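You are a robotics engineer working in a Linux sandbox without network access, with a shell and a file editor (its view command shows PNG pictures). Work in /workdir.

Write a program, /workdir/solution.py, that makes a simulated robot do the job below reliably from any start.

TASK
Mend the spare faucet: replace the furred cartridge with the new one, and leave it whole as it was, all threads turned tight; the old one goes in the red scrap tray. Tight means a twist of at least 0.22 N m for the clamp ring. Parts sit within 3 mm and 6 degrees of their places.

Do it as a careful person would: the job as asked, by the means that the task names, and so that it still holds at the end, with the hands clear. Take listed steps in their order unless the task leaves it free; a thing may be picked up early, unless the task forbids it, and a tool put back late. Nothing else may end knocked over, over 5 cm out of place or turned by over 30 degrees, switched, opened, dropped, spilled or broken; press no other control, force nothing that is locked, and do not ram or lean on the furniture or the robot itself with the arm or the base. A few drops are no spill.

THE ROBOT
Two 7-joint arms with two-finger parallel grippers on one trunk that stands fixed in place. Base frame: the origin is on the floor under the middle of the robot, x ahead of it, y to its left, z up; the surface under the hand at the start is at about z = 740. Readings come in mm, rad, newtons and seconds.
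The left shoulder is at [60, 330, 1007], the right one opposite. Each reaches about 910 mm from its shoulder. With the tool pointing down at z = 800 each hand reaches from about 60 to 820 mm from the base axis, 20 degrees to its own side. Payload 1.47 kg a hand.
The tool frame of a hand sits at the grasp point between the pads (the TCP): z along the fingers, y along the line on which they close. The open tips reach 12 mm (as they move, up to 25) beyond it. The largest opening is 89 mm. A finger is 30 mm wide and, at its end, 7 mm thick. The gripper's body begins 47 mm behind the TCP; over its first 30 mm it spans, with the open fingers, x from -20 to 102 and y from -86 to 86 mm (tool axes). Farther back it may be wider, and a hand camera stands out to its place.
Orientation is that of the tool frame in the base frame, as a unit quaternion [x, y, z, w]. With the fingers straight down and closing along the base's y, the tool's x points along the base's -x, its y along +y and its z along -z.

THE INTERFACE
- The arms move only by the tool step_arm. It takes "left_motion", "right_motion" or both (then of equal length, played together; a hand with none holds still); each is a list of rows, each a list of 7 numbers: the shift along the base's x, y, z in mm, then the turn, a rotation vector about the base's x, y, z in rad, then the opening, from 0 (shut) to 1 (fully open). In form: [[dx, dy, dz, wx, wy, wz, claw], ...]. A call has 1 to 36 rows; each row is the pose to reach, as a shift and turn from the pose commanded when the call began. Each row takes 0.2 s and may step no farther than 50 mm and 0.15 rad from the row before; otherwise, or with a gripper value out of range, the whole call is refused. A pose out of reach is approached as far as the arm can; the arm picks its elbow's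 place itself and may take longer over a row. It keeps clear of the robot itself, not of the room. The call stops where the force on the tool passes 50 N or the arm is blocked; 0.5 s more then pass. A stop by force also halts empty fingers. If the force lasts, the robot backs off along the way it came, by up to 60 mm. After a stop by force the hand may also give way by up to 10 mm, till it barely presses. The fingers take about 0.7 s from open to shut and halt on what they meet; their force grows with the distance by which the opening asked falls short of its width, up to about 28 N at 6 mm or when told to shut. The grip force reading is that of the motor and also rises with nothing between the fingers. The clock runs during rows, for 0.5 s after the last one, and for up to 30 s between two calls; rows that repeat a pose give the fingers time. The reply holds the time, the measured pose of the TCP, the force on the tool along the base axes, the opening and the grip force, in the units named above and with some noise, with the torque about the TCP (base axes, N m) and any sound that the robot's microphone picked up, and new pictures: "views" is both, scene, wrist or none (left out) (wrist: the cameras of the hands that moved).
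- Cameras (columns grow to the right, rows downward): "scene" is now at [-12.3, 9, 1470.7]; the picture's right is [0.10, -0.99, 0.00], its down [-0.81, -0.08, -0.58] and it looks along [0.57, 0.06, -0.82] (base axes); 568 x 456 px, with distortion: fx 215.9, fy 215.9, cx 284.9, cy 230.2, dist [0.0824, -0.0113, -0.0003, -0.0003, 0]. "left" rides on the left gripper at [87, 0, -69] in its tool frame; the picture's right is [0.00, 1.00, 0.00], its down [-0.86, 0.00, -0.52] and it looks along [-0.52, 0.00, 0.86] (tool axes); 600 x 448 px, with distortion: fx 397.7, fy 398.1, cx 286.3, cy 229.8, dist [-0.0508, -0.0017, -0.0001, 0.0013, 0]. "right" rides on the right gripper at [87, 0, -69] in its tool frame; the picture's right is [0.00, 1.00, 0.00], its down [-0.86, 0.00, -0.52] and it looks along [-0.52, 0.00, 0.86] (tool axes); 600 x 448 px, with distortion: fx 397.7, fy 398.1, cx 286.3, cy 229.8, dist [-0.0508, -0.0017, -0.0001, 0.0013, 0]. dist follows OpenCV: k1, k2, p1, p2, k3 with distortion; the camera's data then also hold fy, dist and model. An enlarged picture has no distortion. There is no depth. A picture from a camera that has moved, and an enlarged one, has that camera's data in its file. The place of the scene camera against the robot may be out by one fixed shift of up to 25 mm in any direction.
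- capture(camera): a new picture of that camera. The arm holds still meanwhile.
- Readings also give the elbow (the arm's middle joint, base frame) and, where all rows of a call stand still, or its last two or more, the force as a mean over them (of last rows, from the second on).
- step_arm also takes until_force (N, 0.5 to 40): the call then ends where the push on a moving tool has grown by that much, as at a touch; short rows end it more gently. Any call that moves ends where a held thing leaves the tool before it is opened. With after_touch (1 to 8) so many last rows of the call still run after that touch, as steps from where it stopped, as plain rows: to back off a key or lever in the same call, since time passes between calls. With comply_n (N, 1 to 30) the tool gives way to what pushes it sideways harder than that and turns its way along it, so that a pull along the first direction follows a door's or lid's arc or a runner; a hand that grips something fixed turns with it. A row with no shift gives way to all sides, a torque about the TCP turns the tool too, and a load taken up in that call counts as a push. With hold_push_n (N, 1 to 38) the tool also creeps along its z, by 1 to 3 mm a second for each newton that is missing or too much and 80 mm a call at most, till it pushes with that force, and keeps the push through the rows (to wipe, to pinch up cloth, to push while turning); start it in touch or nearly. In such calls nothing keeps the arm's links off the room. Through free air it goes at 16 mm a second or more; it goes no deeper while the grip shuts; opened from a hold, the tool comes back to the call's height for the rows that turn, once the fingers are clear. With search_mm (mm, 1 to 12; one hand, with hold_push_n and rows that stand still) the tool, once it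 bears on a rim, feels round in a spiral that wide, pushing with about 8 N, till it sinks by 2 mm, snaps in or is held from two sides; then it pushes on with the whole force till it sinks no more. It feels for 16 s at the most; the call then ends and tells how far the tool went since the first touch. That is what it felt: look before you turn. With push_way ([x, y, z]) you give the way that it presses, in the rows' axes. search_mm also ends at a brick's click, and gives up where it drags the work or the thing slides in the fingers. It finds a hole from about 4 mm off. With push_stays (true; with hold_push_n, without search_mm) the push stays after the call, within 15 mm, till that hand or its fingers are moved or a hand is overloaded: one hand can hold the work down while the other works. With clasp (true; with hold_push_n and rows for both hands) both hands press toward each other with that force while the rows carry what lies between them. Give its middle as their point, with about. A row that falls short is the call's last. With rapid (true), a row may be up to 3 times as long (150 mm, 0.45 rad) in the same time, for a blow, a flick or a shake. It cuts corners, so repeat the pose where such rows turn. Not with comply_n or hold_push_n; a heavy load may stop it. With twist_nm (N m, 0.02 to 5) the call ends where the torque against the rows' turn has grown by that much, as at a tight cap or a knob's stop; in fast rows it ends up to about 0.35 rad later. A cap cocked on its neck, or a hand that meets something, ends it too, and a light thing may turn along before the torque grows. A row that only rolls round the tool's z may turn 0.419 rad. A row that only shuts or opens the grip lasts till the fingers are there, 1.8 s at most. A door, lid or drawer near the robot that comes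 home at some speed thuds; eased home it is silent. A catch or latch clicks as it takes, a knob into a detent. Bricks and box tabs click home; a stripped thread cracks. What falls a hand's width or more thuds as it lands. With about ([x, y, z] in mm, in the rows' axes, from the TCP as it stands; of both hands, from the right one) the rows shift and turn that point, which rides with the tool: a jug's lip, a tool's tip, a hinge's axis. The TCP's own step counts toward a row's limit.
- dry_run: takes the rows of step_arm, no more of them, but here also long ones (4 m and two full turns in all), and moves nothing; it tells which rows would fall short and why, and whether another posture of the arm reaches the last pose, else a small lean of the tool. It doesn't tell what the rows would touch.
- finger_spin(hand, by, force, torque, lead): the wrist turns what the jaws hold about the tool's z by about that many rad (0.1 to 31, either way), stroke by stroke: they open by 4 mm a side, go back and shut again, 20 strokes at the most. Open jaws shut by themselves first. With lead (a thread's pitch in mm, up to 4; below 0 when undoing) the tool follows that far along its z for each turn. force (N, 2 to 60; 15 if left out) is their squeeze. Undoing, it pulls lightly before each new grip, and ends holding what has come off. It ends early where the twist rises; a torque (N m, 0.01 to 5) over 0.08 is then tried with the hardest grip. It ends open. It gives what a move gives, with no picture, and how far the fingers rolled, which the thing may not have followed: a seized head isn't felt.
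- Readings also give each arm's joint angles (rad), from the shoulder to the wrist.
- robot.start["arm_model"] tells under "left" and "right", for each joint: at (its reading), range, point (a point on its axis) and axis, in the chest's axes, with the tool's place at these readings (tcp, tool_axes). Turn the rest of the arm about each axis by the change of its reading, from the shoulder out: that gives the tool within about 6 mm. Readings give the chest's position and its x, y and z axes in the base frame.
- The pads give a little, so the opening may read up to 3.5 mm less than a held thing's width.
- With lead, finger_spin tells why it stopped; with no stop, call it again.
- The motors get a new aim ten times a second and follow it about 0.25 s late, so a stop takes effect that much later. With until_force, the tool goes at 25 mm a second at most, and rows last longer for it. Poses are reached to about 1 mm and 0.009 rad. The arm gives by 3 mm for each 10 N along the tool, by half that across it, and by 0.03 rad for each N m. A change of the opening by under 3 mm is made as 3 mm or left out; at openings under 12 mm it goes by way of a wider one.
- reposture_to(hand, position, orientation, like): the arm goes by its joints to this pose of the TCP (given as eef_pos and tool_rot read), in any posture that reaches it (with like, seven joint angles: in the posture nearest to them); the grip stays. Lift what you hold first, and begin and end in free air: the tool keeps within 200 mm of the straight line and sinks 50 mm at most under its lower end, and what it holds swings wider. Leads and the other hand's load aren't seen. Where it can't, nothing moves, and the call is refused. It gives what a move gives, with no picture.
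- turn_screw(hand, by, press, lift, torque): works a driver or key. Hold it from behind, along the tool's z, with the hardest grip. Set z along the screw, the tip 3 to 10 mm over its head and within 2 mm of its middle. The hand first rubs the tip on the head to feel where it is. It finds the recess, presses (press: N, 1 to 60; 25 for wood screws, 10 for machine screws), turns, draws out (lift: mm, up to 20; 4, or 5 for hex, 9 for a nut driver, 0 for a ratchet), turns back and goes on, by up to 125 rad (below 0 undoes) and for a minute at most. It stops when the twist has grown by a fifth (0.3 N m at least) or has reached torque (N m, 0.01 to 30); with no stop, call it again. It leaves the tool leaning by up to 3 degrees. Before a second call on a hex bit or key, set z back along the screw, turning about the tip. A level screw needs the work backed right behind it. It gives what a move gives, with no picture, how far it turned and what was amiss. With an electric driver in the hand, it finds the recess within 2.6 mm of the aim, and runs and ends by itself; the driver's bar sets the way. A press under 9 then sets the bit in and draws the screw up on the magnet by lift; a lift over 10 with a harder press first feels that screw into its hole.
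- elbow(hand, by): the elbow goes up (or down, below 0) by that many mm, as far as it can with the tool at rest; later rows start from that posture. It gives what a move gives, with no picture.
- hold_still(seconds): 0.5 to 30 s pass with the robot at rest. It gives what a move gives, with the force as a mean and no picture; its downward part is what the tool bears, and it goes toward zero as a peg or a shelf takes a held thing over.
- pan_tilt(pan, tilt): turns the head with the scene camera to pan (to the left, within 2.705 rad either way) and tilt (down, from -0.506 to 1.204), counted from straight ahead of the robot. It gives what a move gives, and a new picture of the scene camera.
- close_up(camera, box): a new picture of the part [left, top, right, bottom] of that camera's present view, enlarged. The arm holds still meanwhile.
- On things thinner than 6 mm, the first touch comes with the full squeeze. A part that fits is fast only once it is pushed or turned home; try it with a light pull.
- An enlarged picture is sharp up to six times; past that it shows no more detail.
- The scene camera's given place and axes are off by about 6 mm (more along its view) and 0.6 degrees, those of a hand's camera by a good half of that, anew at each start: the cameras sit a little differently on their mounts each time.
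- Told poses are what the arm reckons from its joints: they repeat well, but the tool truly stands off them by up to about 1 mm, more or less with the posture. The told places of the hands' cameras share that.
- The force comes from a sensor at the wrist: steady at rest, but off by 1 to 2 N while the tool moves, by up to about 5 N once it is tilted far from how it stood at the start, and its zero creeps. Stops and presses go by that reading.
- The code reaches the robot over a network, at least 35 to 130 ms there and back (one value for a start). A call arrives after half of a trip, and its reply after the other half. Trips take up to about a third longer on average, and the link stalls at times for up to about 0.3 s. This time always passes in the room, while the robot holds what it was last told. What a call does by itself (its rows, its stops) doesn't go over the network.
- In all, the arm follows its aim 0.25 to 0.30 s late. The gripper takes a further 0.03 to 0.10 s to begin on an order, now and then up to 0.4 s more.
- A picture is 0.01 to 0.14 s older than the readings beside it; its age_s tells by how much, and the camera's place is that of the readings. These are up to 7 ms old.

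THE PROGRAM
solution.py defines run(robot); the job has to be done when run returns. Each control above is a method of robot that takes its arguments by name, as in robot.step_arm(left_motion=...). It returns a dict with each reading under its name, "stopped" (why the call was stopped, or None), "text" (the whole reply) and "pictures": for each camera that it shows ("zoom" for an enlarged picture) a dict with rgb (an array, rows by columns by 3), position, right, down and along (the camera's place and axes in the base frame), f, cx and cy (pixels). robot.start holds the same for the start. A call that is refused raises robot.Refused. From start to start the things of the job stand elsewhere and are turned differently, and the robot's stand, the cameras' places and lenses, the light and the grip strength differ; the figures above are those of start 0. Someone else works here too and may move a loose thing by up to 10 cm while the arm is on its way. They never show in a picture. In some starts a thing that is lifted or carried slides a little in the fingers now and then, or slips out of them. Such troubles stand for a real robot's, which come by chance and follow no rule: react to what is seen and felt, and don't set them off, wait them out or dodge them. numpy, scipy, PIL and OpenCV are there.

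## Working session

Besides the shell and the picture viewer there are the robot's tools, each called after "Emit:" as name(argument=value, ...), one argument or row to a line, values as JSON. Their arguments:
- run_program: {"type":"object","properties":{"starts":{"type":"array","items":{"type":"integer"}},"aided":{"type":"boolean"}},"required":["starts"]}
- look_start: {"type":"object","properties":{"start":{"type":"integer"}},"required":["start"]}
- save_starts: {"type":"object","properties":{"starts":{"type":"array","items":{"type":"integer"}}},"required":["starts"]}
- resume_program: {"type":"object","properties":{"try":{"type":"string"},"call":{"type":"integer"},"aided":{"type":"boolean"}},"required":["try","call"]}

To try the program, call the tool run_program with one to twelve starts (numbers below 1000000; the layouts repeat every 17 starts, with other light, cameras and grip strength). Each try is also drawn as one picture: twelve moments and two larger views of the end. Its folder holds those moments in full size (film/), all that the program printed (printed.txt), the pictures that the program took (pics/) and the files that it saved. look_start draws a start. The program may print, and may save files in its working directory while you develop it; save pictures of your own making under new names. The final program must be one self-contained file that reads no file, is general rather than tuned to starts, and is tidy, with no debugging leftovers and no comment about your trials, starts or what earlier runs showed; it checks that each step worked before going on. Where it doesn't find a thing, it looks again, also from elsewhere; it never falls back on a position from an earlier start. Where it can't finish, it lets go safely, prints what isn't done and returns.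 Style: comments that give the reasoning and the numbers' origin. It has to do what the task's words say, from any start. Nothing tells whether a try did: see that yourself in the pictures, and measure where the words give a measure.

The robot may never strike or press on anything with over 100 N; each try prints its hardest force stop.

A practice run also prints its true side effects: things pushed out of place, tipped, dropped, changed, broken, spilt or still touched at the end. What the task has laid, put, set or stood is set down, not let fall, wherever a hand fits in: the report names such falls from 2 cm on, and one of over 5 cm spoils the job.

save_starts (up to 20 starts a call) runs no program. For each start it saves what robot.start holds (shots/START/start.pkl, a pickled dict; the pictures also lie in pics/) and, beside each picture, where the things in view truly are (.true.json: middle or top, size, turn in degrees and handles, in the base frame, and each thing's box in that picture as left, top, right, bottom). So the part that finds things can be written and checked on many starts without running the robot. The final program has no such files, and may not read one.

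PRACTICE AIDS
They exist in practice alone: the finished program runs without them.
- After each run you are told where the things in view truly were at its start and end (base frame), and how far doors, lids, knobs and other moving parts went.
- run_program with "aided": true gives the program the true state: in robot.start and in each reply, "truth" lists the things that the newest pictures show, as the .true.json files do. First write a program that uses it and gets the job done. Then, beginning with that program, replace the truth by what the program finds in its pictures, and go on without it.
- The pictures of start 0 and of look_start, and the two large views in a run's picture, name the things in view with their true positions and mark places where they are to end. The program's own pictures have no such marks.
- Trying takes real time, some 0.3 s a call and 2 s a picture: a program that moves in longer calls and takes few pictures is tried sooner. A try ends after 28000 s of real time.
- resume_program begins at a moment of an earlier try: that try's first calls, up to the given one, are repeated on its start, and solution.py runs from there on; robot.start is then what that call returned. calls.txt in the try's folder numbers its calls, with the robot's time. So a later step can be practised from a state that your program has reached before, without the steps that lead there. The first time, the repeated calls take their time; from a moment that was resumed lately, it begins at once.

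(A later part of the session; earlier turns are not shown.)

```bash
cd /workdir; cat src/a_head.py src/b_shape.py
```

```text
"""Replaces the cartridge of the spare faucet.

The right hand takes off lever, dome cover, clamp ring and furred cartridge and stands them on the
table, the left hand carries the furred cartridge to the red tray, and the right hand builds the
faucet up again round the new one.

Everything is found by laying line models of the things over the edges in the hand cameras'
pictures: before each grasp, again in the fingers, and once more in its seat. A part that was
moved or has slipped is searched for; if it no longer stands upright, it is passed from the right
hand to the left in such a way that the left can stand it up.

Lengths are in mm, angles in rad, forces in N.
"""
from contextlib import suppress
from dataclasses import dataclass, field
from functools import cached_property, lru_cache, partial

import cv2
import numpy as np
from scipy.optimize import least_squares
from scipy.spatial import cKDTree
from scipy.spatial.transform import Rotation

X, Y, Z = AXES = np.eye(3)
DEG = np.pi / 180


class Setback(Exception):
    """A step failed in a way that another attempt can mend."""


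# ---------------------------------------------------------------------------------------- geometry

def turn(vector):
    """Rotation matrix of a rotation vector."""
    return Rotation.from_rotvec(vector).as_matrix()


def swing(a, b):
    """Rotation vector of the least turn that takes the unit vector a to b."""
    axis = np.cross(a, b)
    return axis * np.arctan2(np.linalg.norm(axis), np.dot(a, b)) / (np.linalg.norm(axis) + 1e-12)


def wrap(angle):
    return (angle + np.pi) % (2 * np.pi) - np.pi


def level(angle):
    """Level unit vectors at these angles from x."""
    return np.stack([np.cos(angle), np.sin(angle), 0 * angle], axis=-1)


def bearing(vector):
    return np.arctan2(vector[1], vector[0])


def apart(a, b):
    """Distance seen from above."""
    return np.linalg.norm(np.asarray(a)[..., :2] - np.asarray(b)[..., :2], axis=-1)


def spread(low, high, step):
    """Evenly spaced values from low to high, at most a step apart."""
    return np.linspace(low, high, int(np.ceil((high - low) / step)) + 1)


def grid(xs, ys, zs):
    return np.stack(np.meshgrid(xs, ys, zs, indexing="ij"), axis=-1).reshape(-1, 3).astype(float)


class Pose:
    """A frame: its origin p and its axes, the columns of R."""

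    def __init__(self, p=(0, 0, 0), R=AXES):
        self.p, self.R = np.array(p, float), np.array(R, float)

    def __call__(self, points):
        return np.asarray(points) @ self.R.T + self.p

    def __matmul__(self, other):
        return Pose(self(other.p), self.R @ other.R)

    @property
    def inverse(self):
        return Pose(-self.p @ self.R, self.R.T)

    @property
    def yaw(self):
        return bearing(self.R[:, 0])

    @property
    def tilt(self):
        return np.arccos(np.clip(self.R[2, 2], -1, 1))

    def at_height(self, z):
        return Pose((*self.p[:2], z), self.R)

    def moved(self, shift=(0, 0, 0), spin=(0, 0, 0), about=(0, 0, 0)):
        """Shifted along the outer frame's axes and turned about them, round a point of its own."""
        R = turn(spin) @ self.R
        return Pose(self(about) - R @ about + shift, R)


def facing(heading):
    """Tool axes with the fingers down and the camera looking along the heading."""
    return turn(heading * Z) @ np.diag([-1.0, 1.0, -1.0])


def attitude(R):
    """Splits tool axes into a heading and the rotation vector that then tips the fingers from straight down."""
    tip = swing(-Z, R[:, 2])
    return bearing(-turn(-tip) @ R[:, 0]), tip


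# ------------------------------------------------------------------------------------------ shapes

def box_surface(low, high, step=2.0):
    points = grid(*(spread(a, b, step) for a, b in zip(low, high)))
    return points[np.any((points == low) | (points == high), axis=1)]


def rectangle(x0, x1, y, z, corner=0):
    """The sides of a level rectangle, without its rounded corners; the one at x0 comes last."""
    return [((x0 + corner, -y, z), (x1 - corner, -y, z)), ((x0 + corner, y, z), (x1 - corner, y, z)),
            ((x1, corner - y, z), (x1, y - corner, z)), ((x0, corner - y, z), (x0, y - corner, z))]


@dataclass(eq=False)
class Shape:
    """Solids of revolution about z and boxes, with the lines that show on them."""

    sections: list = field(default_factory=list)   # closed outlines of (radius, height), anticlockwise
    circles: list = field(default_factory=list)    # (radius, height) of creases
    shoulders: list = field(default_factory=list)  # (radius, height, rounding): centre line of a rounded top edge
    boxes: list = field(default_factory=list)      # opposite corners
    lines: list = field(default_factory=list)      # ends of straight edges
    dots: list = field(default_factory=list)       # (centre, radius) of level marks
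    sheets: list = field(default_factory=list)     # two straight edges with a flat sheet between them

    def topped(self, other, height):
        """This shape with another one standing on its axis at that height."""
        up = height * Z
        return Shape(self.sections + [np.add(s, (0, height)) for s in other.sections],
                     self.circles + [(r, h + height) for r, h in other.circles],
                     self.shoulders + [(r, h + height, k) for r, h, k in other.shoulders],
                     self.boxes + [box + up for box in other.boxes],
                     self.lines + [line + up for line in other.lines],
                     self.dots + [(centre + up, r) for centre, r in other.dots])

    @property
    def round(self):
        return not self.lines

    def rims(self):
        """Each straight piece of the sections, as (radius, height) of both its ends."""
        return [ends for s in self.sections for ends in zip(np.array(s, float), np.roll(s, -1, axis=0))]

    @cached_property
    def cloud(self):
        """Points of the surface, 2 mm apart."""
        points = [box_surface(*box) for box in self.boxes]
        points += [np.linspace(np.linspace(*a, 240), np.linspace(*b, 240), 160).reshape(-1, 3) for a, b in self.sheets]
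        for a, b in self.rims():
            for r, h in np.linspace(a, b, int(np.linalg.norm(b - a) / 2) + 1, endpoint=False):
                points.append(r * level(spread(0, 2 * np.pi, 2 / max(r, 1))) + h * Z)
        return np.vstack(points)

    @cached_property
    def middle(self):
        return (self.cloud.min(axis=0) + self.cloud.max(axis=0)) / 2

    @cached_property
    def radius(self):
        return np.linalg.norm(self.cloud - self.middle, axis=1).max()

    @cached_property
    def raster(self):
        """The cross-section at 4 cells per mm, shrunk by 0.5 mm so that no line hides itself."""
        raster = np.zeros((640, 160), np.uint8)
        for section in self.sections:
            cv2.fillPoly(raster, [np.round(4 * np.add(section, (0, 2))).astype(np.int32)], 1)
        return cv2.erode(raster, np.ones((5, 5), np.uint8)) > 0

    def contains(self, points):
        rows = (4 * (points[..., 2] + 2) + 0.5).astype(int).clip(0, 639)
        columns = (4 * np.hypot(points[..., 0], points[..., 1]) + 0.5).astype(int).clip(0, 159)
        inside = self.raster[rows, columns]
        for low, high in self.boxes:
            inside |= np.all((points > np.add(low, 0.5)) & (points < np.add(high, -0.5)), axis=-1)
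        return inside

    def outline(self, eye, spacing):
        """Points and directions of the creases and contours that an eye at this place sees."""
        points, ways = [], []
        for centre, r in [(h * Z, r) for r, h in self.circles] + self.dots:
            angles = spread(0, 2 * np.pi, min(spacing / r, 0.8))[1:]
            points.append(r * level(angles) + centre)
            ways.append(level(angles + np.pi / 2))
        for r, h, rounding in self.shoulders:
            # A rounded edge shows a contour where its normal is square to the line of sight.
            out = level(spread(0, 2 * np.pi, spacing / (r + rounding))[1:])
            across, up = out @ eye - r, eye[2] - h
            rise = np.arctan2(up, across) - np.sign(up) * np.arccos(rounding / np.hypot(across, up))
            rim = out * (r + rounding * np.cos(rise))[:, None] + np.outer(h + rounding * np.sin(rise), Z)
            real = (rise > 0) & (rise < np.pi / 2)
            points.append(rim[real])
            ways.append((np.roll(rim, -1, axis=0) - np.roll(rim, 1, axis=0))[real])
        lines = list(self.lines)
        for (r, h0), (r1, h1) in self.rims():
            if r == r1 and h1 - h0 > 4 and np.hypot(*eye[:2]) > r:  # an outer wall is grazed on both sides
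                for out in r * level(bearing(eye) + np.arccos(r / np.hypot(*eye[:2])) * np.array([-1, 1])):
                    lines.append((out + h0 * Z, out + h1 * Z))
        for a, b in lines:
            way = np.subtract(b, a)
            count = max(1, round(np.linalg.norm(way) / spacing))
            points.append(a + np.outer((np.arange(count) + 0.5) / count, way))
            ways.append(np.tile(way, (count, 1)))
        points, ways = np.vstack(points), np.vstack(ways)
        sight = (eye - points) / np.linalg.norm(eye - points, axis=1, keepdims=True)
        steps = np.r_[1:30:0.8, 30:130:2.0]
        seen = ~self.contains(points[:, None] + steps[:, None] * sight[:, None]).any(axis=1)
        return points[seen], ways[seen] / np.linalg.norm(ways[seen], axis=1, keepdims=True)


# The things' dimensions, measured in calibrated pictures. Each has its origin in the middle of its
# foot; the faucet's spout and the lever's arm point along x.
BODY = Shape([[(0, 12), (30, 12), (30, 17), (27, 20), (27, 88), (20, 88), (20, 100), (19, 100), (19, 66), (0, 66)]],
             circles=[(30, 17), (27, 20), (27, 88), (20, 100), (19, 100)],
             boxes=[((-55, -70, 0), (125, 70, 11.8)), ((20, -10, 48), (112, 10, 76))],  # plate and spout
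             lines=rectangle(-55, 125, 70, 12))
CARTRIDGE = Shape([[(0, 0), (16.5, 0), (17.5, 1), (17.5, 35), (12.5, 35), (12.5, 54.5), (11.5, 56), (6, 56), (6, 76),
                    (4.5, 78), (0, 78)]],
                  circles=[(17.5, 1), (17.5, 35), (12.5, 35), (12.5, 54.5), (11.5, 56), (6, 56), (6, 76), (4.5, 78)])
RING = Shape([[(20, 0), (23.5, 0), (23.5, 16), (13.1, 16), (13.1, 11), (20, 11)]],
             circles=[(23.5, 16), (13.1, 16), (13.1, 11), (23.5, 0), (20, 0)])
DOME = Shape([[(25, 0), (27, 0), (27, 20), (26.2, 24.2), (23.8, 27.8), (20.2, 30.2), (16, 31), (13.5, 31), (13.5, 27.5),
               (24.5, 21)]],
             circles=[(13.5, 31), (13.5, 27.5), (25, 0), (27, 0), (24.5, 21)], shoulders=[(16, 20, 11)])
LEVER = Shape([[(7.7, 0), (18, 0), (19, 1), (19, 26), (17, 28), (0, 28), (0, 20), (6.5, 20), (6.5, 2)]],
              circles=[(17, 28), (19, 25.8), (19, 1), (18, 0), (7.7, 0)],
              boxes=[((15, -8.8, 17.5), (85, 8.8, 24.5))],
              lines=rectangle(18, 84.5, 8.5, 24)[:3] + rectangle(18, 84.5, 8.5, 18)[:3],
              dots=[((0, 6, 28.2), 3), ((0, -6, 28.2), 3)])
TRAY = Shape(boxes=[((-67, -77, 0), (67, 77, 4)), ((-70, -80, 0), (-67, 80, 30)), ((67, -80, 0), (70, 80, 30)),
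                    ((-70, -80, 0), (70, -77, 30)), ((-70, 77, 0), (70, 80, 30))],
             lines=rectangle(-70, 70, 80, 30, corner=14))
# The leaflet is an A3 card that leans back by 27 degrees; the frame of its print shows just over its foot.
FOOT, FRAME, HEAD = (((x, -210, z), (x, 210, z)) for x, z in ((0, 0), (6, 12), (135, 265)))
LEAFLET = Shape(lines=[FOOT, FRAME, HEAD, *zip(FOOT, HEAD)], sheets=[(FOOT, HEAD)])


def tip_reach(opening):
    """How far the finger tips stand beyond the TCP; measured by touch, as they shut along arcs."""
    return np.interp(opening, (0, 12, 26, 38, 46, 54, 70, 89), (24.3, 25.3, 25, 24.5, 23.4, 22.3, 18.7, 12.2))


@lru_cache(maxsize=None)
def finger_cloud(opening):
    """Both fingers in the tool frame: 30 mm wide, 7 mm thick at the tip and thicker toward the knuckle."""
    x, out, back = box_surface((-15, 0, 0), (15, 8, 50)).T
    finger = np.c_[x, opening / 2 + out * (1 + back / 30), tip_reach(opening) - back]
    return np.vstack([finger, finger * (1, -1, 1)])


# The rest of the hand, from the robot's description: the two linkages, the body, then camera and wrist.
PALM = np.vstack([box_surface((-16, 30, -77), (16, 86, -30), 6), box_surface((-16, -86, -77), (16, -30, -30), 6),
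                  box_surface((-20, -60, -77), (102, 60, -47), 6), box_surface((-45, -50, -200), (110, 50, -77), 8)])
```

```bash
cd /workdir; cat src/d_view.py
```

```text
# ------------------------------------------------------------------------------------------ vision

class View:
    """A picture with its camera and its edges."""

    def __init__(self, picture, correction=Pose()):
        self.rgb = np.ascontiguousarray(picture["rgb"])
        self.size = np.array(self.rgb.shape[1::-1])
        self.told = Pose(picture["position"], np.column_stack([picture[k] for k in ("right", "down", "along")]))
        self.camera = self.told @ correction
        self.f = np.array([picture["f"], picture.get("fy", picture["f"])])
        self.centre = np.array([picture["cx"], picture["cy"]])
        self.dist = np.array(picture.get("dist", np.zeros(5)), float)
        self.depth = np.full(self.size[::-1] // 4 + 1, 1e4, np.float32)  # of known things, per 4 x 4 pixels
        smooth = cv2.GaussianBlur(self.rgb.astype(np.float32), (0, 0), 1.0)
        gx, gy = (cv2.Sobel(smooth, cv2.CV_32F, *order, scale=1 / 8) for order in ((1, 0), (0, 1)))
        # Edge power, and edge direction as a doubled angle, since chrome may be lighter or darker than its ground.
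        self.edges = np.dstack([(gx * gx + gy * gy).mean(2), (gx * gx - gy * gy).mean(2), (2 * gx * gy).mean(2)])
        # Most of a picture is smooth, so its median power is that of the grain.
        self.grain = 4 * max(float(np.median(self.edges[..., 0])), 0.1)
        self.fields = {}

    def project(self, points):
        local = self.camera.inverse(points)
        xy = local[..., :2] / np.maximum(local[..., 2:], 1)
        if self.dist.any():
            k1, k2, p1, p2, k3 = self.dist
            x, y = np.moveaxis(xy.clip(-1.6, 1.6), -1, 0)
            r2 = x * x + y * y
            radial = 1 + r2 * (k1 + r2 * (k2 + r2 * k3))
            xy = np.stack([x * radial + 2 * p1 * x * y + p2 * (r2 + 2 * x * x),
                           y * radial + p1 * (r2 + 2 * y * y) + 2 * p2 * x * y], axis=-1)
        return xy * self.f + self.centre

    def sample(self, image, points):
        """The values of an image of this view at a 2-D array of points."""
        return cv2.remap(image, self.project(points).astype(np.float32), None, cv2.INTER_LINEAR)

    def scale(self, point):
        """Pixels per mm at this place."""
        return self.f[0] / max(self.camera.inverse(point)[2], 1)

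    def cells(self, points):
        """Which points lie in the picture, with their depth cells and their depths."""
        pixels = self.project(points)
        inside = np.all((pixels > 2) & (pixels < self.size - 3), axis=1)
        return inside, tuple((pixels[inside] / 4).astype(int).T[::-1]), self.camera.inverse(points[inside])[:, 2]

    def hide(self, cloud):
        """Notes a known thing, so that no lines are expected behind it."""
        inside, cells, depths = self.cells(cloud)
        if inside.any():
            depth = np.full_like(self.depth, 1e4)
            np.minimum.at(depth, cells, depths)
            gap = 2 * int(0.3 * self.f[0] / depths.min() + 0.7) + 1  # closes the 2 mm between the points
            self.depth = np.minimum(self.depth, cv2.erode(depth, np.ones((gap, gap), np.uint8)))

    def trace(self, shape, pose, spacing=1.5):
        """The shape's lines that would show: points in its own frame, their pixels, and the normals there."""
        points, ways = shape.outline(pose.inverse(self.camera.p), spacing)
        inside, cells, depths = self.cells(pose(points))
        shown = np.flatnonzero(inside)[depths < self.depth[cells] + 8]  # what rests on a thing isn't behind it
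        points, ways = points[shown], ways[shown]
        pixels = self.project(pose(points))
        along = self.project(pose(points + 0.1 * ways)) - pixels
        return points, pixels, along[:, ::-1] * (1, -1) / (np.linalg.norm(along, axis=1, keepdims=True) + 1e-9)

    def field(self, blur):
        """Edge directions, all clear edges counting the same, spread over so many pixels."""
        blur = max(round(2 * blur), 1) / 2
        if blur not in self.fields:
            power = self.edges[..., :1]
            # Less the power round about, sharp lines are left; soft shadows and reflections drop out.
            sharp = np.maximum(1 - 0.7 * cv2.GaussianBlur(power, (0, 0), 3)[..., None] / (power + 1e-6), 0)
            self.fields[blur] = cv2.GaussianBlur(self.edges[..., 1:] * sharp / (power + self.grain), (0, 0), blur)
        return self.fields[blur]

    def match(self, pixels, normals, reach):
        """For each point of a line, the offset in pixels to the best edge within reach, and that edge's clarity."""
        steps = np.arange(-np.ceil(reach) - 1, np.ceil(reach) + 1.1, 0.5)
        spots = (pixels[:, None] + steps[:, None] * normals[:, None]).astype(np.float32)
        power, cos2, sin2 = np.moveaxis(cv2.remap(self.edges, spots, None, cv2.INTER_CUBIC), -1, 0)
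        nx, ny = normals.T[..., None]
        across = cos2 * (nx * nx - ny * ny) + sin2 * 2 * nx * ny
        before, here, after, power = across[:, :-2], across[:, 1:-1], across[:, 2:], np.abs(power[:, 1:-1])
        clarity = np.where((here > before) & (here >= after) & (here > 0.6 * power), here / (power + self.grain), 0)
        offset = steps[1:-1] + 0.25 * (before - after) / np.minimum(before - 2 * here + after, -1e-9)
        best = np.argmax(clarity * np.maximum(here, 0) ** 0.15 * np.exp(-(steps[1:-1] / reach) ** 2), axis=1)
        rows = np.arange(len(pixels))
        return offset[rows, best].clip(steps[0], steps[-1]), clarity[rows, best]

    def share_of(self, hue, shape, pose):
        """How much of the shape's picture has this hue, or for None any strong colour."""
        points = pose(shape.cloud[::7])
        inside, cells, depths = self.cells(points)
        shown = points[inside][depths < self.depth[cells] + 8]
        return coloured(self.sample(self.rgb, shown[None]), hue).mean() if len(shown) else 0.0


def coloured(rgb, hue):
    """Where a picture is strongly coloured, within 6 of this hue (of 180), or in any hue for None."""
    h, s, v = np.moveaxis(cv2.cvtColor(rgb, cv2.COLOR_RGB2HSV).astype(int), -1, 0)
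    strong = (s > 110) & (v > 25)  # table, plate and chrome stay below this under any light
    return strong if hue is None else strong & (np.abs((h - hue + 90) % 180 - 90) <= 6)


def scan(view, shape, pose, shifts, pitch):
    """How well the shape's lines lie on edges for each of these shifts, which are a pitch apart."""
    points, _, normals = view.trace(shape, pose, max(2.0, 1.2 * pitch))
    if len(points) < 12:
        return np.zeros(len(shifts))
    found = view.sample(view.field(0.55 * pitch * view.scale(pose.p)), pose(points) + shifts[:, None])
    nx, ny = normals.T
    return (found[..., 0] @ (nx * nx - ny * ny) + found[..., 1] @ (2 * nx * ny)) / np.sqrt(len(points))


@dataclass
class Sighting:
    pose: Pose
    quality: float = 0.0  # the share of the expected lines that lie on an edge
    count: int = 0        # points on those lines

    @property
    def weight(self):
        """Evidence beyond what clutter gives by chance, which is about a fifth of the lines."""
        return (self.quality - 0.2) * np.sqrt(self.count)


def fit(view, shape, pose, shifts, spins):
    """Pulls the shape's lines onto the edges, moving it only along and about the given axes."""
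    shifts, spins = np.reshape(shifts, (-1, 3)), np.reshape(spins, (-1, 3)) / 30  # a unit moves a rim by about 1 mm
    units = np.eye(len(shifts) + len(spins))

    def changed(step):
        return pose.moved(step[:len(shifts)] @ shifts, step[len(shifts):] @ spins, shape.middle)

    for reach in (2.0, 2.0, 1.4, 1.0, 0.7, 0.5):
        points, pixels, normals = view.trace(shape, pose)
        if len(points) < 30:
            return Sighting(pose)
        scale = view.scale(pose(shape.middle))
        offsets, clarity = view.match(pixels, normals, max(reach * scale, 1.5))
        slopes = np.transpose([((view.project(changed(0.1 * unit)(points)) - pixels) * normals).sum(1) for unit in units])
        slopes, misses, step = 10 * slopes / scale, offsets / scale, np.zeros(len(units))
        for _ in range(6):  # least squares that gives up on points which don't agree with the rest
            trust = clarity / (1 + ((misses - slopes @ step) / (0.4 * reach)) ** 2) ** 2
            step = np.linalg.solve(slopes.T * trust @ slopes + 0.2 * units, slopes.T * trust @ misses)
        pose = changed(step)
    on_edge = np.exp(-((misses - slopes @ step) / max(0.35, 0.8 / scale)) ** 4)
    return Sighting(pose, float(np.mean(clarity * on_edge)), len(points))


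def peaks(view, shape, poses, shifts, pitch, count):
    """The best few of these poses and shifts, no two of them in the same place."""
    scores = np.array([scan(view, shape, pose, shifts, pitch) for pose in poses])
    found = []
    while len(found) < count and scores.max() > 0:
        which, where = np.unravel_index(scores.argmax(), scores.shape)
        found.append(poses[which].moved(shifts[where]))
        scores[:, np.linalg.norm(shifts - shifts[where], axis=1) < 2.5 * pitch] = 0
    return found


def settle(view, shape, poses, side, depth, spins):
    """Turns the best of some rough poses into a sighting. They may be out by so much across and along the view."""
    sight = poses[0](shape.middle) - view.camera.p
    frame = turn(swing(-Z, sight / np.linalg.norm(sight)))
    for pitch, side, depth in ((2.0, side, depth), (0.8, 2.4, min(depth, 6))):
        across = spread(-side, side, pitch)
        shifts = grid(across, across, spread(-depth, depth, 3 * pitch)) @ frame.T
        if not shape.round:
            poses = [pose.moved(spin=a * pitch / shape.radius * Z, about=shape.middle)
                     for pose in poses for a in (-2, 0, 2)]
        poses = peaks(view, shape, poses, shifts, pitch, 1) or poses[:1]
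    return fit(view, shape, poses[0], AXES, spins)


def camera_correction(views, poses, height):
    """How the camera truly sits against its told place, from one thing seen from several sides.

    The thing stands still at a known height, so the right correction is the one under which all
    sightings agree. Returns the correction and the misfit that is left, in mm.
    """
    seen = [view.camera.inverse @ pose for view, pose in zip(views, poses)]

    def misfit(guess):
        placed = [view.told @ Pose(guess[:3], turn(guess[3:])) @ pose for view, pose in zip(views, seen)]
        spots = np.array([pose.p for pose in placed])
        yaws = np.array([wrap(pose.yaw - placed[0].yaw) for pose in placed])
        # Scaled by what to expect: 0.4 mm and 0.3 degrees of a sighting, 3 mm and 0.3 degrees of the mount.
        return np.r_[(spots - (*spots.mean(axis=0)[:2], height)).ravel() / 0.4, (yaws - yaws.mean()) / (0.3 * DEG),
                     guess[:3] / 3, guess[3:] / (0.3 * DEG)]

    best = least_squares(misfit, np.zeros(6), x_scale=[1] * 3 + [0.005] * 3)
    return Pose(best.x[:3], turn(best.x[3:])), 0.4 * np.sqrt(np.mean(best.fun[:3 * len(views)] ** 2))
```

```bash
cd /workdir; cat src/e_hand.py
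```

```text
# ------------------------------------------------------------------------------------------ things

ON_FOOT, ON_TOP, ON_SIDE = AXES, turn(np.pi * X), turn(np.pi / 2 * Y)
# On its side, the lever's arm slopes down from the 19 mm hub to its 9 mm half width in 85 mm: by 7 degrees.
LEVER_RESTS = (ON_FOOT, ON_TOP) + tuple(turn(7 * DEG * Y) @ turn(side * np.pi / 2 * X) for side in (-1, 1))
RED, BRASS, BLUE = 2, 16, 112  # hues, of 180


@dataclass(eq=False)
class Thing:
    name: str
    shape: Shape
    hue: int = None          # None for grey things and chrome
    rests: tuple = (ON_FOOT,)  # the ways in which it can lie on a table
    pose: Pose = None        # where it was last seen, if it should still be there
    spot: np.ndarray = None  # where to begin a search for it

    spins = (Z,)  # the axes about which it may have turned

    @property
    def focus(self):
        """The middle, in its own frame, and the radius of what a close look has to show."""
        return self.shape.middle, self.shape.radius + 12

    def resting(self, R, spot):
        """Its pose with these axes, its middle over a spot and its lowest point on it."""
        return Pose(spot - (*(R @ self.shape.middle)[:2], (self.shape.cloud @ R[2]).min()), R)

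    def turned(self, pose, pitch):
        """A pose in all the ways that it can face, with its far end going round in steps of about a pitch."""
        if self.shape.round and abs(pose.R[2, 2]) > 0.99:
            return [pose]
        return [pose.moved(spin=angle * Z, about=self.shape.middle)
                for angle in spread(0, 2 * np.pi, 1.3 * pitch / self.shape.radius)[1:]]

    def tipped(self, pose):
        """A pose with those that lean from it by up to 16 degrees, as on the edge of the plate or of a tray."""
        leans = spread(-16, 16, 8) * DEG if len(self.spins) == 3 else [0]
        return [pose.moved(spin=spin, about=self.shape.middle) for spin in grid(leans, leans, [0])]

    def has_colour(self, view, pose):
        # Over half of a coloured thing's picture has its hue; chrome mirrors a little of the colours round it.
        share = view.share_of(self.hue, self.shape, pose)
        return share < 0.3 if self.hue is None else share > 0.25

    def is_in(self, view, sighting):
        """A true sighting has 45 to 80 % of its lines on edges, a chance one at most 30 %."""
        return sighting.quality > 0.35 and self.has_colour(view, sighting.pose)


class Faucet(Thing):
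    """The body with those parts that are known to be home."""

    def build(self, parts):
        self.parts, self.shape = list(parts), BODY
        for part in parts:
            self.shape = self.shape.topped(part.shape, part.seat)
            part.pose = None

    @property
    def focus(self):
        return (self.shape.cloud[:, 2].max() - 20) * Z, 55

    def has_colour(self, view, pose):
        return True

    def bears(self, part):
        """Whether a part is on the faucet's axis, above the plate."""
        return apart(part.pose.p, self.pose.p) < 20 and part.pose.p[2] > self.pose.p[2] + 50


@dataclass(eq=False)
class Part(Thing):
    width: float = 0     # between the fingers, in the grasp by which it is mounted
    tips: float = 2      # height of the finger tips over its foot in that grasp
    handle: tuple = ()   # where else it can be held, with room left for that grasp
    seat: float = 0      # height of its foot over the faucet's, when it is home
    proud: float = 0     # how far over that it comes to rest before it is fastened
    pitch: float = 0     # of its thread, if it has one
    press: float = None  # the opening at which the finger tips press it home, if it snaps on

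    spins = AXES

    def grasp(self, heading=0.0):
        """The tool's pose in the part's frame for the grasp by which it is mounted."""
        return Pose((self.tips + tip_reach(self.width)) * Z, facing(heading))

    def aim(self, R):
        """The best heading for taking it, if it matters: the camera has to be out of the way of what follows."""
        if self.shape.round:
            return bearing(R[:, 2]) if abs(R[2, 2]) < 0.75 else None
        return bearing(R[:, 0] if R[2, 2] > 0.75 else -R[:, 0])

    def levelled(self, R, aim):
        """These axes tipped into the nearest way of resting, and then turned to that aim."""
        ups = [rest[2] for rest in self.rests]
        if self.shape.round:
            ups = [np.hypot(*up[:2]) * level(bearing(R[2])) + up[2] * Z for up in ups]
        R = turn(swing(R @ max(ups, key=lambda up: up @ R[2]), Z)) @ R
        return R if self.aim(R) is None else turn((aim - self.aim(R)) * Z) @ R

    def grasps(self, usual):
        """Tool poses that take it as it lies, each with the width between the fingers and a cost."""
        cloud, aim = self.pose(self.shape.cloud), self.aim(self.pose.R)
        handle = self.pose(self.handle)
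        points = [(np.maximum(handle - 8 * Z, (-1e4, -1e4, cloud[:, 2].min() + 2)), 100)]  # the tips pass its middle
        if self.pose.R[2, 2] > 0.75:
            points.append((self.pose(self.tips * Z), 0))
        for point, cost in points:
            for off in spread(-np.pi, np.pi, 15 * DEG)[1:] if aim is None else (0, np.pi):
                upright = Pose(point, facing(off + (usual if aim is None else aim)))
                x, y, z = upright.inverse(cloud).T
                between = y[(np.abs(x) < 15) & (z < 0)]
                width = np.ptp(between)
                for lean in (0, -20 * DEG, 20 * DEG):  # a leaning finger dips a corner, 15 mm from its middle
                    tips = upright @ Pose((0, between.min() + width / 2, -15 * abs(np.sin(lean))), turn(lean * Y))
                    yield tips @ Pose(-tip_reach(width) * Z), width, cost + 15 * abs(off) + 200 * abs(lean)


# ------------------------------------------------------------------------------------------- hands

POSTURE = [0.0, -0.65, -0.3, 2.2, -0.2, 1.55, -1.8]  # of an arm at home, with the elbow up


class Link:
    """The robot, with its latest readings."""

    def __init__(self, robot):
        self.robot, self.now = robot, robot.start
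        self.snapped = False

    def __call__(self, control, **arguments):
        try:
            reply = getattr(self.robot, control)(**arguments)
        except self.robot.Refused as refusal:
            raise Setback(f"the robot refused: {refusal}") from refusal
        if "left_eef_pos" in reply:
            self.now = reply
        self.snapped |= any(line.startswith("heard") and "snap" in line for line in reply["text"].splitlines())
        return reply


class Hand:
    def __init__(self, link, side):
        self.link, self.side = link, side
        self.sign = 1 if side == "left" else -1
        self.shoulder = np.add(link.now["chest position"], link.now["arm_model"][side]["point"][0])
        self.usual = self.sign * np.pi / 2  # a heading with the wrist well within its range
        self.home = Pose(self.shoulder + (270, self.sign * 150, 75), facing(self.usual))  # out of the head's view
        self.claw, self.spare = 1.0, 0  # the opening asked for, and by how much there is room to open from a grip
        self.part, self.held = None, None  # what it holds, and that part's pose in the tool frame
        self.lens = View(link.now["pictures"][side])
        self.mount = self.pose.inverse @ self.lens.camera
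        self.correction = Pose()
        self.doubt = 10.0  # mm by which the camera's told place may be out, until it is calibrated

    def reading(self, name):
        return self.link.now[f"{self.side}_{name}"]

    @property
    def pose(self):
        return Pose(self.reading("eef_pos"), Rotation.from_quat(self.reading("tool_rot")).as_matrix())

    @property
    def opening(self):
        return self.reading("gripper_width")

    @property
    def wrist(self):
        return self.reading("joint angles")[6]

    @property
    def heading(self):
        """Counted through whole turns: the last joint reads about -2.5 rad at heading 0."""
        rough = self.sign * (self.wrist + 2.5)
        return rough + wrap(attitude(self.pose.R)[0] - rough)

    def wound(self, heading):
        """This heading as the wrist would take it: within half a turn of the middle of its range."""
        return self.sign * 2.5 + wrap(heading - self.sign * 2.5)

    def strain(self, pose):
        """How far the last joint would be from its middle; with the fingers level it reads 1 rad less."""
        heading, tip = attitude(pose.R)
        return abs(self.sign * self.wound(heading) - 2.5 - max(self.sign * -tip[0], 0) / (np.pi / 2))

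    def overreach(self, point):
        """How far out of reach a point is with the fingers down; the wrist is 247 over the TCP and 76 aside."""
        rise = point[..., 2] + 247 - self.shoulder[2]
        return apart(point, self.shoulder) - 76 - np.sqrt(np.maximum(635 ** 2 - rise ** 2, 0))

    def reaches(self, pose):
        """The last joint's range is 3.05 rad either way; the rest of it is left for the arm's own posture."""
        return self.overreach(pose.p) < 0 and self.strain(pose) < 2.65

    def cloud(self, *openings):
        """Points of the hand in the tool frame, with the fingers at each of these openings."""
        return np.vstack([finger_cloud(round(opening))[::3] for opening in openings] + [PALM])

    def path(self, goal, step):
        """Poses on the straight way to the goal, with the wrist going round on the side that it can."""
        start = self.pose
        (heading, tip), (_, first_tip) = attitude(goal.R), attitude(start.R)
        first, last = self.heading, self.wound(heading)
        angle = abs(last - first) + np.linalg.norm(tip - first_tip)
        count = int(max(np.linalg.norm(goal.p - start.p) / step, angle / 0.14)) + 1  # a row may turn by 0.15
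        return [Pose(start.p + s * (goal.p - start.p),
                     turn(first_tip + s * (tip - first_tip)) @ facing(first + s * (last - first)))
                for s in np.arange(1, count + 1) / count]

    def play(self, steps, **options):
        """Runs rows of shift and turn. Tells whether one of the options' stops ended them."""
        rows = [[*map(float, step), self.claw] for step in steps]
        stopped = self.link("step_arm", **{self.side + "_motion": rows}, **options)["stopped"] or ""
        if self.part and ("left the tool" in stopped or self.opening < 2):
            part, self.part = self.part, None
            part.spot = (self.pose @ self.held)(part.shape.middle)
            raise Setback(f"the {part.name} slipped out of the fingers")
        if stopped and not options:
            raise Setback(f"the {self.side} hand was stopped: {stopped}")
        return bool(stopped)

    def move(self, goal, step=40, **options):
        """Goes straight to a pose, in rows of so many mm. Tells whether one of the options' stops ended it."""
        while True:
            start, poses = self.pose, self.path(goal, step)
            count = 20 if abs(self.wound(attitude(goal.R)[0]) - self.heading) > 1.5 else 36  # under half a turn a call
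            if self.play([np.r_[pose.p - start.p, Rotation.from_matrix(pose.R @ start.R.T).as_rotvec()]
                          for pose in poses[:count]], **options):
                return True
            if np.linalg.norm(self.pose.p - poses[:count][-1].p) > 10:
                raise Setback(f"the {self.side} arm falls short")
            if len(poses) <= count:
                return False

    def feel(self, goal):
        """Goes to a pose until something is touched. A stop takes 0.25 s, which at 10 mm/s adds about 8 N."""
        return self.move(goal, 2, until_force=3.5)

    def back_off(self):
        self.move(self.pose @ Pose(-60 * Z), 5, until_force=20)

    def straighten(self):
        """Over many moves the elbow drifts outward, toward a posture in which the first joint runs out."""
        if abs(self.reading("joint angles")[2] - POSTURE[2]) > 0.35:
            self.link("reposture_to", hand=self.side, position=self.reading("eef_pos"),
                      orientation=self.reading("tool_rot"), like=POSTURE)

    def spin(self, angle, rise=0.0, step=0.4, **options):
        """Rolls about the upright, anticlockwise from above."""
        count = int(abs(angle) / step) + 1
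        return self.play([(0, 0, rise * s, 0, 0, angle * s) for s in np.arange(1, count + 1) / count], **options)

    def open(self, opening):
        self.part, self.claw = None, float(min(opening / 89, 1))
        self.play(np.zeros((2, 6)))

    def grip(self, width):
        self.claw = 0.0
        self.play(np.zeros((3, 6)))
        if not max(width - 6, 2) < self.opening < width + 3:  # the pads give by up to 3.5 mm
            raise Setback(f"the fingers shut to {self.opening:.0f} mm instead of {width:.0f}")

    def look(self, point, radius):
        """An enlarged picture of a ball round this point, with the fingers noted."""
        self.lens.camera = self.pose @ self.mount
        half = max(radius * self.lens.scale(point), 38) * np.array([4 / 3, 1])  # sharp up to six times
        half = np.minimum(half, self.lens.size / 2)
        centre = self.lens.project(point).clip(half, self.lens.size - half)
        box = [int(round(edge)) for edge in (*(centre - half), *(centre + half))]
        view = View(self.link("close_up", camera=self.side, box=box)["pictures"]["zoom"], self.correction)
        view.hide(self.pose(finger_cloud(round(self.opening))))
        return view
```

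```bash
cd /workdir; cat src/f_bench.py src/g_work.py
```

```text
# ------------------------------------------------------------------------------------------- table

CELL = 2  # mm
CELLS = grid(np.arange(150, 1050, CELL), np.arange(-800, 800, CELL), [0]).reshape(450, 800, 3)  # all within reach


def cells_of(points):
    index = ((points[..., :2] - CELLS[0, 0, :2]) / CELL + 0.5).astype(int).clip(0, np.subtract(CELLS.shape[:2], 1))
    return index[..., 0], index[..., 1]


def room(mask):
    """For each cell of a mask, the distance to the nearest one outside it."""
    return CELL * cv2.distanceTransform(mask.astype(np.uint8), cv2.DIST_L2, 5).clip(0, 1e4)


def patches(mask):
    """The connected parts of a mask, the largest first."""
    count, labels, stats, _ = cv2.connectedComponentsWithStats(mask.astype(np.uint8))
    return [labels == k for k in sorted(range(1, count), key=lambda k: -stats[k, cv2.CC_STAT_AREA])[:8]]


class Bench:
    """The table from above, as the scene camera shows it."""

    def __init__(self, link):
        self.link = link
        self.level = 740.0        # roughly, until it has been touched
        self.shift = np.zeros(3)  # by which things appear displaced in the scene camera
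        self.first = None         # the picture that later ones are compared with
        self.free = self.table = np.zeros(CELLS.shape[:2], bool)

    def look(self, anchor=None):
        """Takes a new picture. On an anchor, a thing that a hand has just seen, the camera's error is measured."""
        self.view = View(self.link("pan_tilt", pan=0.0, tilt=0.95)["pictures"]["scene"])
        if anchor:
            across = spread(-48, 48, 3)  # 25 mm of fixed shift, and the mount's play seen from 0.9 m
            for seen in peaks(self.view, anchor.shape, [anchor.pose], grid(across, across, [0]), 3, 1):
                self.shift, self.first = seen.p - anchor.pose.p, None
        self.rgb = self.view.sample(self.view.rgb, CELLS + self.level * Z + self.shift)
        self.first = self.rgb if self.first is None else self.first
        self.chart()

    def chart(self):
        """The free top is made of large areas without edges, and the table is their hull."""
        shade = np.log(cv2.GaussianBlur(self.rgb.astype(np.float32), (0, 0), 2) + 15)
        slope = np.hypot(*np.gradient(shade, CELL, axis=(0, 1))).max(axis=2)
        # The limit is a step of 9 % under that blur. Areas are larger than a tray and don't connect through chinks.
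        areas = [area for area in patches(room(slope < 0.009) > 14) if area.sum() * CELL ** 2 > 200 ** 2]
        if not areas:
            raise Setback("no table is in sight")
        ahead = apart(CELLS, (600, 0)) < 400
        tone = np.median(shade[max(areas, key=lambda area: area[ahead].sum())])
        self.free = room(~np.any([area for area in areas if abs(np.median(shade[area]) - tone) < 0.4], axis=0)) < 20
        hull = cv2.convexHull(cv2.findNonZero(self.free.astype(np.uint8)))
        self.table = cv2.fillConvexPoly(np.zeros(self.free.shape, np.uint8), hull, 1) > 0

    def places(self, mask, step):
        """Points of the table top within a mask, about a step apart."""
        every = slice(None, None, round(step / CELL))
        return CELLS[every, every][(mask & self.table)[every, every]] + self.level * Z

    def poses_of(self, shape, yaws):
        """Where a large thing may stand, the likeliest place first."""
        middle = np.array([650, 0, self.level])
        shifts = self.places(room(self.free) < 20, 8) + self.shift - middle
        near = grid(spread(-8, 8, 2), spread(-8, 8, 2), [0])
        rough = peaks(self.view, shape, [Pose(middle, turn(yaw * Z)) for yaw in yaws], shifts, 8, 4)
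        rough.sort(key=lambda pose: -scan(self.view, shape, pose, near, 2.5).max())
        return [pose.moved(-self.shift) for pose in rough]

    def hints(self, thing):
        """Where the picture suggests a thing: the faucet by its lines, others by their colour or by a change."""
        if isinstance(thing, Faucet):
            return [pose.p for pose in self.poses_of(thing.shape, spread(-np.pi, np.pi, 4 * DEG))]
        change = cv2.GaussianBlur(cv2.absdiff(self.rgb, self.first).max(axis=2), (0, 0), 3)
        mask = change > 0.15 * np.median(self.rgb[self.free]) if thing.hue is None else coloured(self.rgb, thing.hue)
        return [CELLS[patch].mean(axis=0) + self.level * Z for patch in patches(room(mask & self.table) > 4)]


# ---------------------------------------------------------------------------------------- handling

CLEAR = 20    # mm kept round and under a travelling hand and its part
SPARE = 22    # by which the fingers open wider than a part
LIFTED = 205  # height of the TCP over the table at which an empty hand clears the whole faucet


def headroom(cloud, pose, relief):
    points = pose(cloud)
    return (points[:, 2] - relief[cells_of(points)]).min()


class Handler:
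    """Finds, takes, carries and sets down things on the table round the faucet."""

    def __init__(self, robot):
        self.link = Link(robot)
        self.left, self.right = self.hands = Hand(self.link, "left"), Hand(self.link, "right")
        self.bench = Bench(self.link)
        self.faucet = Faucet("faucet", BODY)
        self.leaflet = Thing("leaflet", LEAFLET)
        self.things = [self.faucet, self.leaflet]
        self.setbacks = 0  # in the present step
        self.random = np.random.default_rng(0)

    def whim(self, count=None):
        """A random cost, so that after a setback the same choice isn't made again."""
        return self.random.uniform(0, 40 * self.setbacks, count)

    def other(self, hand):
        return self.right if hand is self.left else self.left

    # ---- moving

    def relief(self, margin, without=None, clutter=0):
        """Heights of the known things, grown by a margin; other things on the table count as so high."""
        heights = np.where(self.bench.free, 0, clutter).astype(np.float32) + np.float32(self.bench.level)
        for thing in self.things:
            if thing.pose and thing is not without:
                points = thing.pose(thing.shape.cloud)
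                np.maximum.at(heights, cells_of(points), points[:, 2])
        return cv2.dilate(heights, cv2.getStructuringElement(cv2.MORPH_ELLIPSE, (2 * (margin // CELL) + 1,) * 2))

    def travel(self, hand, goal):
        """Up, across and down to a pose, or to as low over it as is clear. Parts are carried low."""
        if goal is not hand.home:
            self.go_home(self.other(hand))
        relief, cloud = self.relief(CLEAR, clutter=30), hand.cloud(hand.opening)  # the trays are at most 30 high
        if hand.part:
            cloud = np.vstack([cloud, hand.held(hand.part.shape.cloud)])

        def lowest(pose):
            return pose.p[2] + CLEAR - headroom(cloud, pose, relief)

        start = hand.pose
        cruise = max(map(lowest, [start] + hand.path(goal, 15)))
        if not hand.part and apart(start.p, goal.p) > 60:  # the faucet may not stand where it was seen
            cruise = max(cruise, self.bench.level + LIFTED)
        over, end = (goal.at_height(max(goal.p[2], z)) for z in (cruise, lowest(goal)))
        if start.p[2] < cruise - 2:
            hand.move(start.at_height(cruise), 10 if hand.part else 25)
        hand.move(over, 22 if hand.part else 40)
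        if end.p[2] < over.p[2] - 2:
            if not hand.part:
                hand.move(end, 25)
            elif hand.move(end, 5, until_force=5):
                raise Setback(f"something is in the way under the {hand.part.name}")

    def go_home(self, *hands):
        for hand in hands:
            if apart(hand.pose.p, hand.home.p) > 20:
                self.travel(hand, hand.home)
                hand.straighten()

    def hover(self, hand, point):
        """Brings an open hand, or one with a part, as near to a point as it reaches, to look from there."""
        if not hand.part and hand.claw < 1:
            self.travel(hand, hand.pose)
            hand.open(89)
        inward = (hand.shoulder - point.p) * (1, 1, 0) / apart(hand.shoulder, point.p)
        self.travel(hand, point.moved(max(hand.overreach(point.p) + 5, 0) * inward))

    def view_table(self, anchor=None):
        self.go_home(*self.hands)
        self.bench.look(anchor)
        poses = self.bench.poses_of(LEAFLET, spread(-40, 40, 2.5) * DEG)  # it faces the reader
        self.leaflet.pose = poses[0] if poses else None

    # ---- finding

    def look(self, hand, thing, point, radius):
        """A picture for finding a thing in, with all else that is known to be there noted."""
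        view = hand.look(point, radius)
        for other in self.things:
            pose = hand.pose @ hand.held if other is hand.part else other.pose
            if pose and other is not thing:
                view.hide(pose(other.shape.cloud))
        return view

    def nearer(self, hand, point):
        """This hand, unless it can't reach down to a point and the other is free to do better."""
        other = self.other(hand)
        low = np.r_[point[:2], self.bench.level + 100]
        return other if not hand.part and hand.overreach(low) > max(other.overreach(low), 0) else hand

    def confirm(self, thing, hand):
        """Measures a thing from close by. Tells whether it is at rest about where it was expected."""
        hand = self.nearer(hand, thing.pose.p)
        focus, radius = thing.focus
        top = thing.pose(thing.shape.cloud)[:, 2].max()
        # The camera stands behind the TCP and looks forward: from 35 mm farther on it sees under a held part.
        point = np.r_[thing.pose(focus)[:2], top + max(60, 0.85 * radius)] + 35 * bool(hand.part) * level(hand.usual)
        self.hover(hand, Pose(point, facing(hand.usual)))
        for _ in range(4):  # until it is seen twice in the same place
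            before, thing.spot = thing.pose, thing.pose(thing.shape.middle)
            view = self.look(hand, thing, before(focus), radius + hand.doubt)
            sighting = settle(view, thing.shape, [before], 8 + hand.doubt, 6 + hand.doubt, thing.spins)
            if not thing.is_in(view, sighting):
                break
            thing.pose = sighting.pose
            if np.linalg.norm(thing.pose(focus) - before(focus)) < 3:
                return True
        thing.pose = None
        return False

    def guesses(self, view, thing, spot):
        """Rough poses of a thing within 130 mm of a spot: the best for each way of resting, and on the faucet."""
        pitch = max(4, thing.shape.radius / 18)
        shifts = grid(spread(-130, 130, pitch), spread(-130, 130, pitch), [0])
        shifts = shifts[apart(shifts, (0, 0)) < 130]
        for rest in thing.rests:
            yield from peaks(view, thing.shape, thing.turned(thing.resting(rest, spot), pitch), shifts, pitch, 3)
        if isinstance(thing, Part) and apart(spot, self.faucet.pose.p) < 130:
            heights = spread(thing.seat, self.faucet.shape.cloud[:, 2].max() + 4, 4)
            shifts = grid(spread(-9, 9, 3), spread(-9, 9, 3), heights)
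            yield from peaks(view, thing.shape, thing.turned(self.faucet.pose, 3), shifts, 3, 2)

    def search(self, thing, hand, spot, heading):
        """Looks round a spot from above, and then at the likeliest places there enlarged."""
        hand = self.nearer(hand, spot)
        spot = np.r_[spot[:2], self.bench.level]
        # From this height the middle of the picture lies 75 mm ahead of the TCP, and the fingers hide its far corners.
        height = LIFTED + 80 * isinstance(thing, Faucet)
        self.hover(hand, Pose(spot + height * Z - 25 * level(hand.usual + heading), facing(hand.usual + heading)))
        shape, wide = thing.shape, self.look(hand, thing, spot, 300)
        rough = [settle(wide, shape, [pose], 4, 14, thing.spins)
                 for pose in self.guesses(wide, thing, spot) if thing.has_colour(wide, pose)]
        rough = [sighting.pose for sighting in sorted(rough, key=lambda s: -s.weight) if sighting.weight > 0]
        for _ in range(3):
            if not rough:
                break
            place = rough[0](shape.middle)
            view = self.look(hand, thing, place, shape.radius + 25)
            best = max((settle(view, shape, thing.tipped(pose), 4, 12, thing.spins)
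                        for pose in rough if apart(pose(shape.middle), place) < 30), key=lambda s: s.weight)
            if thing.is_in(view, best):
                thing.pose = best.pose
                return True
            rough = [pose for pose in rough if apart(pose(shape.middle), place) >= 30]
        return False

    def lookouts(self, thing):
        """Spots and headings to search at: where it was, where the scene camera points, then all the table."""
        if thing.spot is not None:
            yield from ((thing.spot, heading) for heading in (0, np.pi))
            if not any(hand.part for hand in self.hands):
                self.view_table()
        for spot in self.bench.hints(thing)[:4]:
            if not any(other.pose and apart(other.pose.p, spot) < 30 for other in self.things):
                yield spot, 0
        spots = self.bench.places(np.min([hand.overreach(CELLS + self.bench.level * Z) for hand in self.hands], 0) < 0, 150)
        last = spots.mean(axis=0) if thing.spot is None else thing.spot
        for spot in sorted(spots, key=lambda spot: apart(spot, last)):
            yield spot, np.pi * (self.setbacks % 2)

    def find(self, thing, hand):
        """Makes sure where a thing is, with this hand if it reaches."""
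        if thing.pose and self.confirm(thing, hand):
            return
        if isinstance(thing, Part):  # it may have fallen on the faucet, or have been moved with it
            self.find(self.faucet, self.right)
        for spot, heading in self.lookouts(thing):
            if self.search(thing, hand, spot, heading) and self.confirm(thing, hand):
                return
        raise Setback(f"the {thing.name} is nowhere to be seen")

    def measure(self, hand):
        """Finds how the part sits in the fingers, where it may have slid and tipped. Tells whether it was seen."""
        part, tool = hand.part, hand.pose
        pose = tool @ hand.held
        view = self.look(hand, part, pose(part.shape.middle), part.shape.radius + 20)
        pads = hand.held.inverse(15 * Z)
        poses = [pose.moved(spin=tool.R @ (0, tip, roll), about=pads) for tip in spread(-24, 24, 4) * DEG
                 for roll in ([0] if part.shape.round else spread(-9, 9, 3) * DEG)]
        shifts = grid(spread(-12, 12, 2), (-1, 1), spread(-6, 22, 2)) @ tool.R.T
        sightings = [settle(view, part.shape, [guess], 2, 3, AXES) for guess in peaks(view, part.shape, poses, shifts, 2, 2)]
        best = max(sightings, key=lambda s: s.weight, default=Sighting(pose))
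        if part.is_in(view, best):
            hand.held = tool.inverse @ best.pose
        return part.is_in(view, best)

    # ---- taking and setting down

    def grip(self, hand, part):
        """Shuts the fingers on a part that has just been found, by the best grasp that there is room for."""
        relief, choices = self.relief(3, without=part), []
        for pose, width, cost in part.grasps(hand.usual):
            for spare in (SPARE, SPARE / 2) if hand.reaches(pose) else ():
                lack = max(2 - headroom(hand.cloud(width + SPARE / 2, width + spare), pose, relief), 0)
                if lack < 5:
                    choices.append((cost + 15 * lack - 4 * spare + self.whim(), pose.moved(lack * Z), width, spare))
        if not choices:
            raise Setback(f"there is no room for the fingers at the {part.name}")
        _, pose, width, hand.spare = min(choices, key=lambda choice: choice[0])
        self.travel(hand, pose)
        hand.open(width + hand.spare)
        if hand.feel(pose) and hand.pose.p[2] > pose.p[2] + 3:
            raise Setback(f"the fingers met something on the way to the {part.name}")
        hand.grip(width)

    def lift(self, hand, part):
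        """Lifts a gripped part straight up; the snaps let go at about 10 N."""
        hand.part, hand.held = part, hand.pose.inverse @ part.pose
        pose, part.pose = part.pose, None
        if hand.move(hand.pose.moved(20 * Z), 4, until_force=25):
            hand.part, part.pose = None, pose
            raise Setback(f"the {part.name} doesn't come up")

    def free_spot(self, hand, R):
        """Where to park the held part with these axes: near the faucet, far from the edge, with room to take it."""
        bench, relief = self.bench, self.relief(CELL) - self.bench.level
        spots = bench.places(bench.free, 10)
        foot = hand.part.resting(R, np.zeros(3))(hand.part.shape.cloud[::50])
        gap = room(bench.free & (relief < 1))[cells_of(spots[:, None] + foot)].min(axis=1)
        # Open fingers take up 35 mm beside a part; from 50 mm up, the hand sweeps 125 mm round it.
        lack = np.maximum(45 - gap, 0) + np.maximum(135 - room(relief < 50)[cells_of(spots)], 0)
        lack += sum(np.maximum(each.overreach(spots + 150 * Z) + 10, 0) for each in self.hands)
        costs = 4 * lack + np.maximum(170 - room(bench.table)[cells_of(spots)], 0) + self.whim(len(spots))
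        return spots[np.argmin(costs + 0.4 * apart(spots, self.faucet.spot))]

    def axes_to_rest(self, hand, aim):
        return hand.part.levelled(facing(hand.usual) @ hand.held.R, aim)

    def bring(self, hand, place):
        """Carries the part over place(), the pose it is to have, and measures it there.

        Returns the tool's pose for that place, and whether the part was seen in the fingers.
        """
        self.travel(hand, place() @ hand.held.inverse)
        seen = self.measure(hand)
        goal = place() @ hand.held.inverse
        self.travel(hand, goal)
        return goal, seen

    def release(self, hand):
        part = hand.part
        part.pose = hand.pose @ hand.held
        hand.open(hand.opening + hand.spare)
        hand.move(hand.pose.moved(30 * Z), 10)

    def set_down(self, hand, spot=None):
        """Sets the part down on a spot, or on a free one, turned so that the right hand can take it again."""
        part, aim = hand.part, self.right.usual
        spot = self.free_spot(hand, self.axes_to_rest(hand, aim)) if spot is None else spot
        goal, seen = self.bring(hand, lambda: part.resting(self.axes_to_rest(hand, aim), spot))
        if not hand.feel(goal.moved(-8 * Z)) or hand.pose.p[2] > goal.p[2] + (5 if seen else 25):
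            raise Setback(f"the {part.name} didn't touch down where it should")
        self.release(hand)

    def hand_over(self):
        """Passes the right hand's part to the left, which takes it as if it stood upright, if there is a way."""
        giver, taker, part = self.right, self.left, self.right.part
        self.travel(giver, giver.pose)
        self.measure(giver)
        meeting = (450, 40, self.bench.level + 285)  # both arms reach it with the fingers level, over all else
        around = cKDTree(giver.held.inverse(giver.cloud(giver.opening, giver.opening + SPARE)))
        plans = []
        for heading in spread(0, 2 * np.pi, 15 * DEG) if part.shape.round else (0, np.pi):
            grasp = part.grasp(heading)
            gap = around.query(grasp(taker.cloud(part.width, part.width + SPARE)))[0].min()
            for roll in spread(0, 2 * np.pi, 15 * DEG):
                lying = Pose(meeting, turn(-np.pi / 2 * X) @ facing(roll) @ grasp.R.T)
                offer = lying @ giver.held.inverse
                strain = max(giver.strain(offer), taker.strain(lying @ grasp))
                if gap > 3 and strain < 2.8 and offer.R[:, 2] @ (0, 1, -1) > 0.85:  # it points left or down
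                    plans.append((max(strain, 2) - 0.05 * min(gap, 10) + self.whim() / 200, offer, grasp))
        if not plans:
            return False
        _, offer, grasp = min(plans, key=lambda plan: plan[0])
        self.travel(giver, offer)
        self.measure(giver)
        goal = giver.pose @ giver.held @ grasp
        taker.spare = SPARE
        taker.open(part.width + SPARE)
        taker.move(goal @ Pose(-70 * Z), 30)
        if taker.feel(goal):
            raise Setback(f"the left hand met something on the way to the {part.name}")
        taker.grip(part.width)
        held = taker.pose.inverse @ giver.pose @ giver.held
        giver.open(giver.opening + SPARE)
        taker.part, taker.held = part, held
        giver.back_off()
        return True

    def regroup(self):
        """After a setback: frees the hands, parks what they hold, and looks at the table afresh."""
        for hand in sorted(self.hands, key=lambda hand: bool(hand.part)):
            if not hand.part and hand.claw == 0:
                hand.open(hand.opening + SPARE / 2)
            if apart(hand.pose.p, hand.home.p) > 20:
                hand.back_off()
            if hand.part:
                self.set_down(hand)
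        self.view_table()
```

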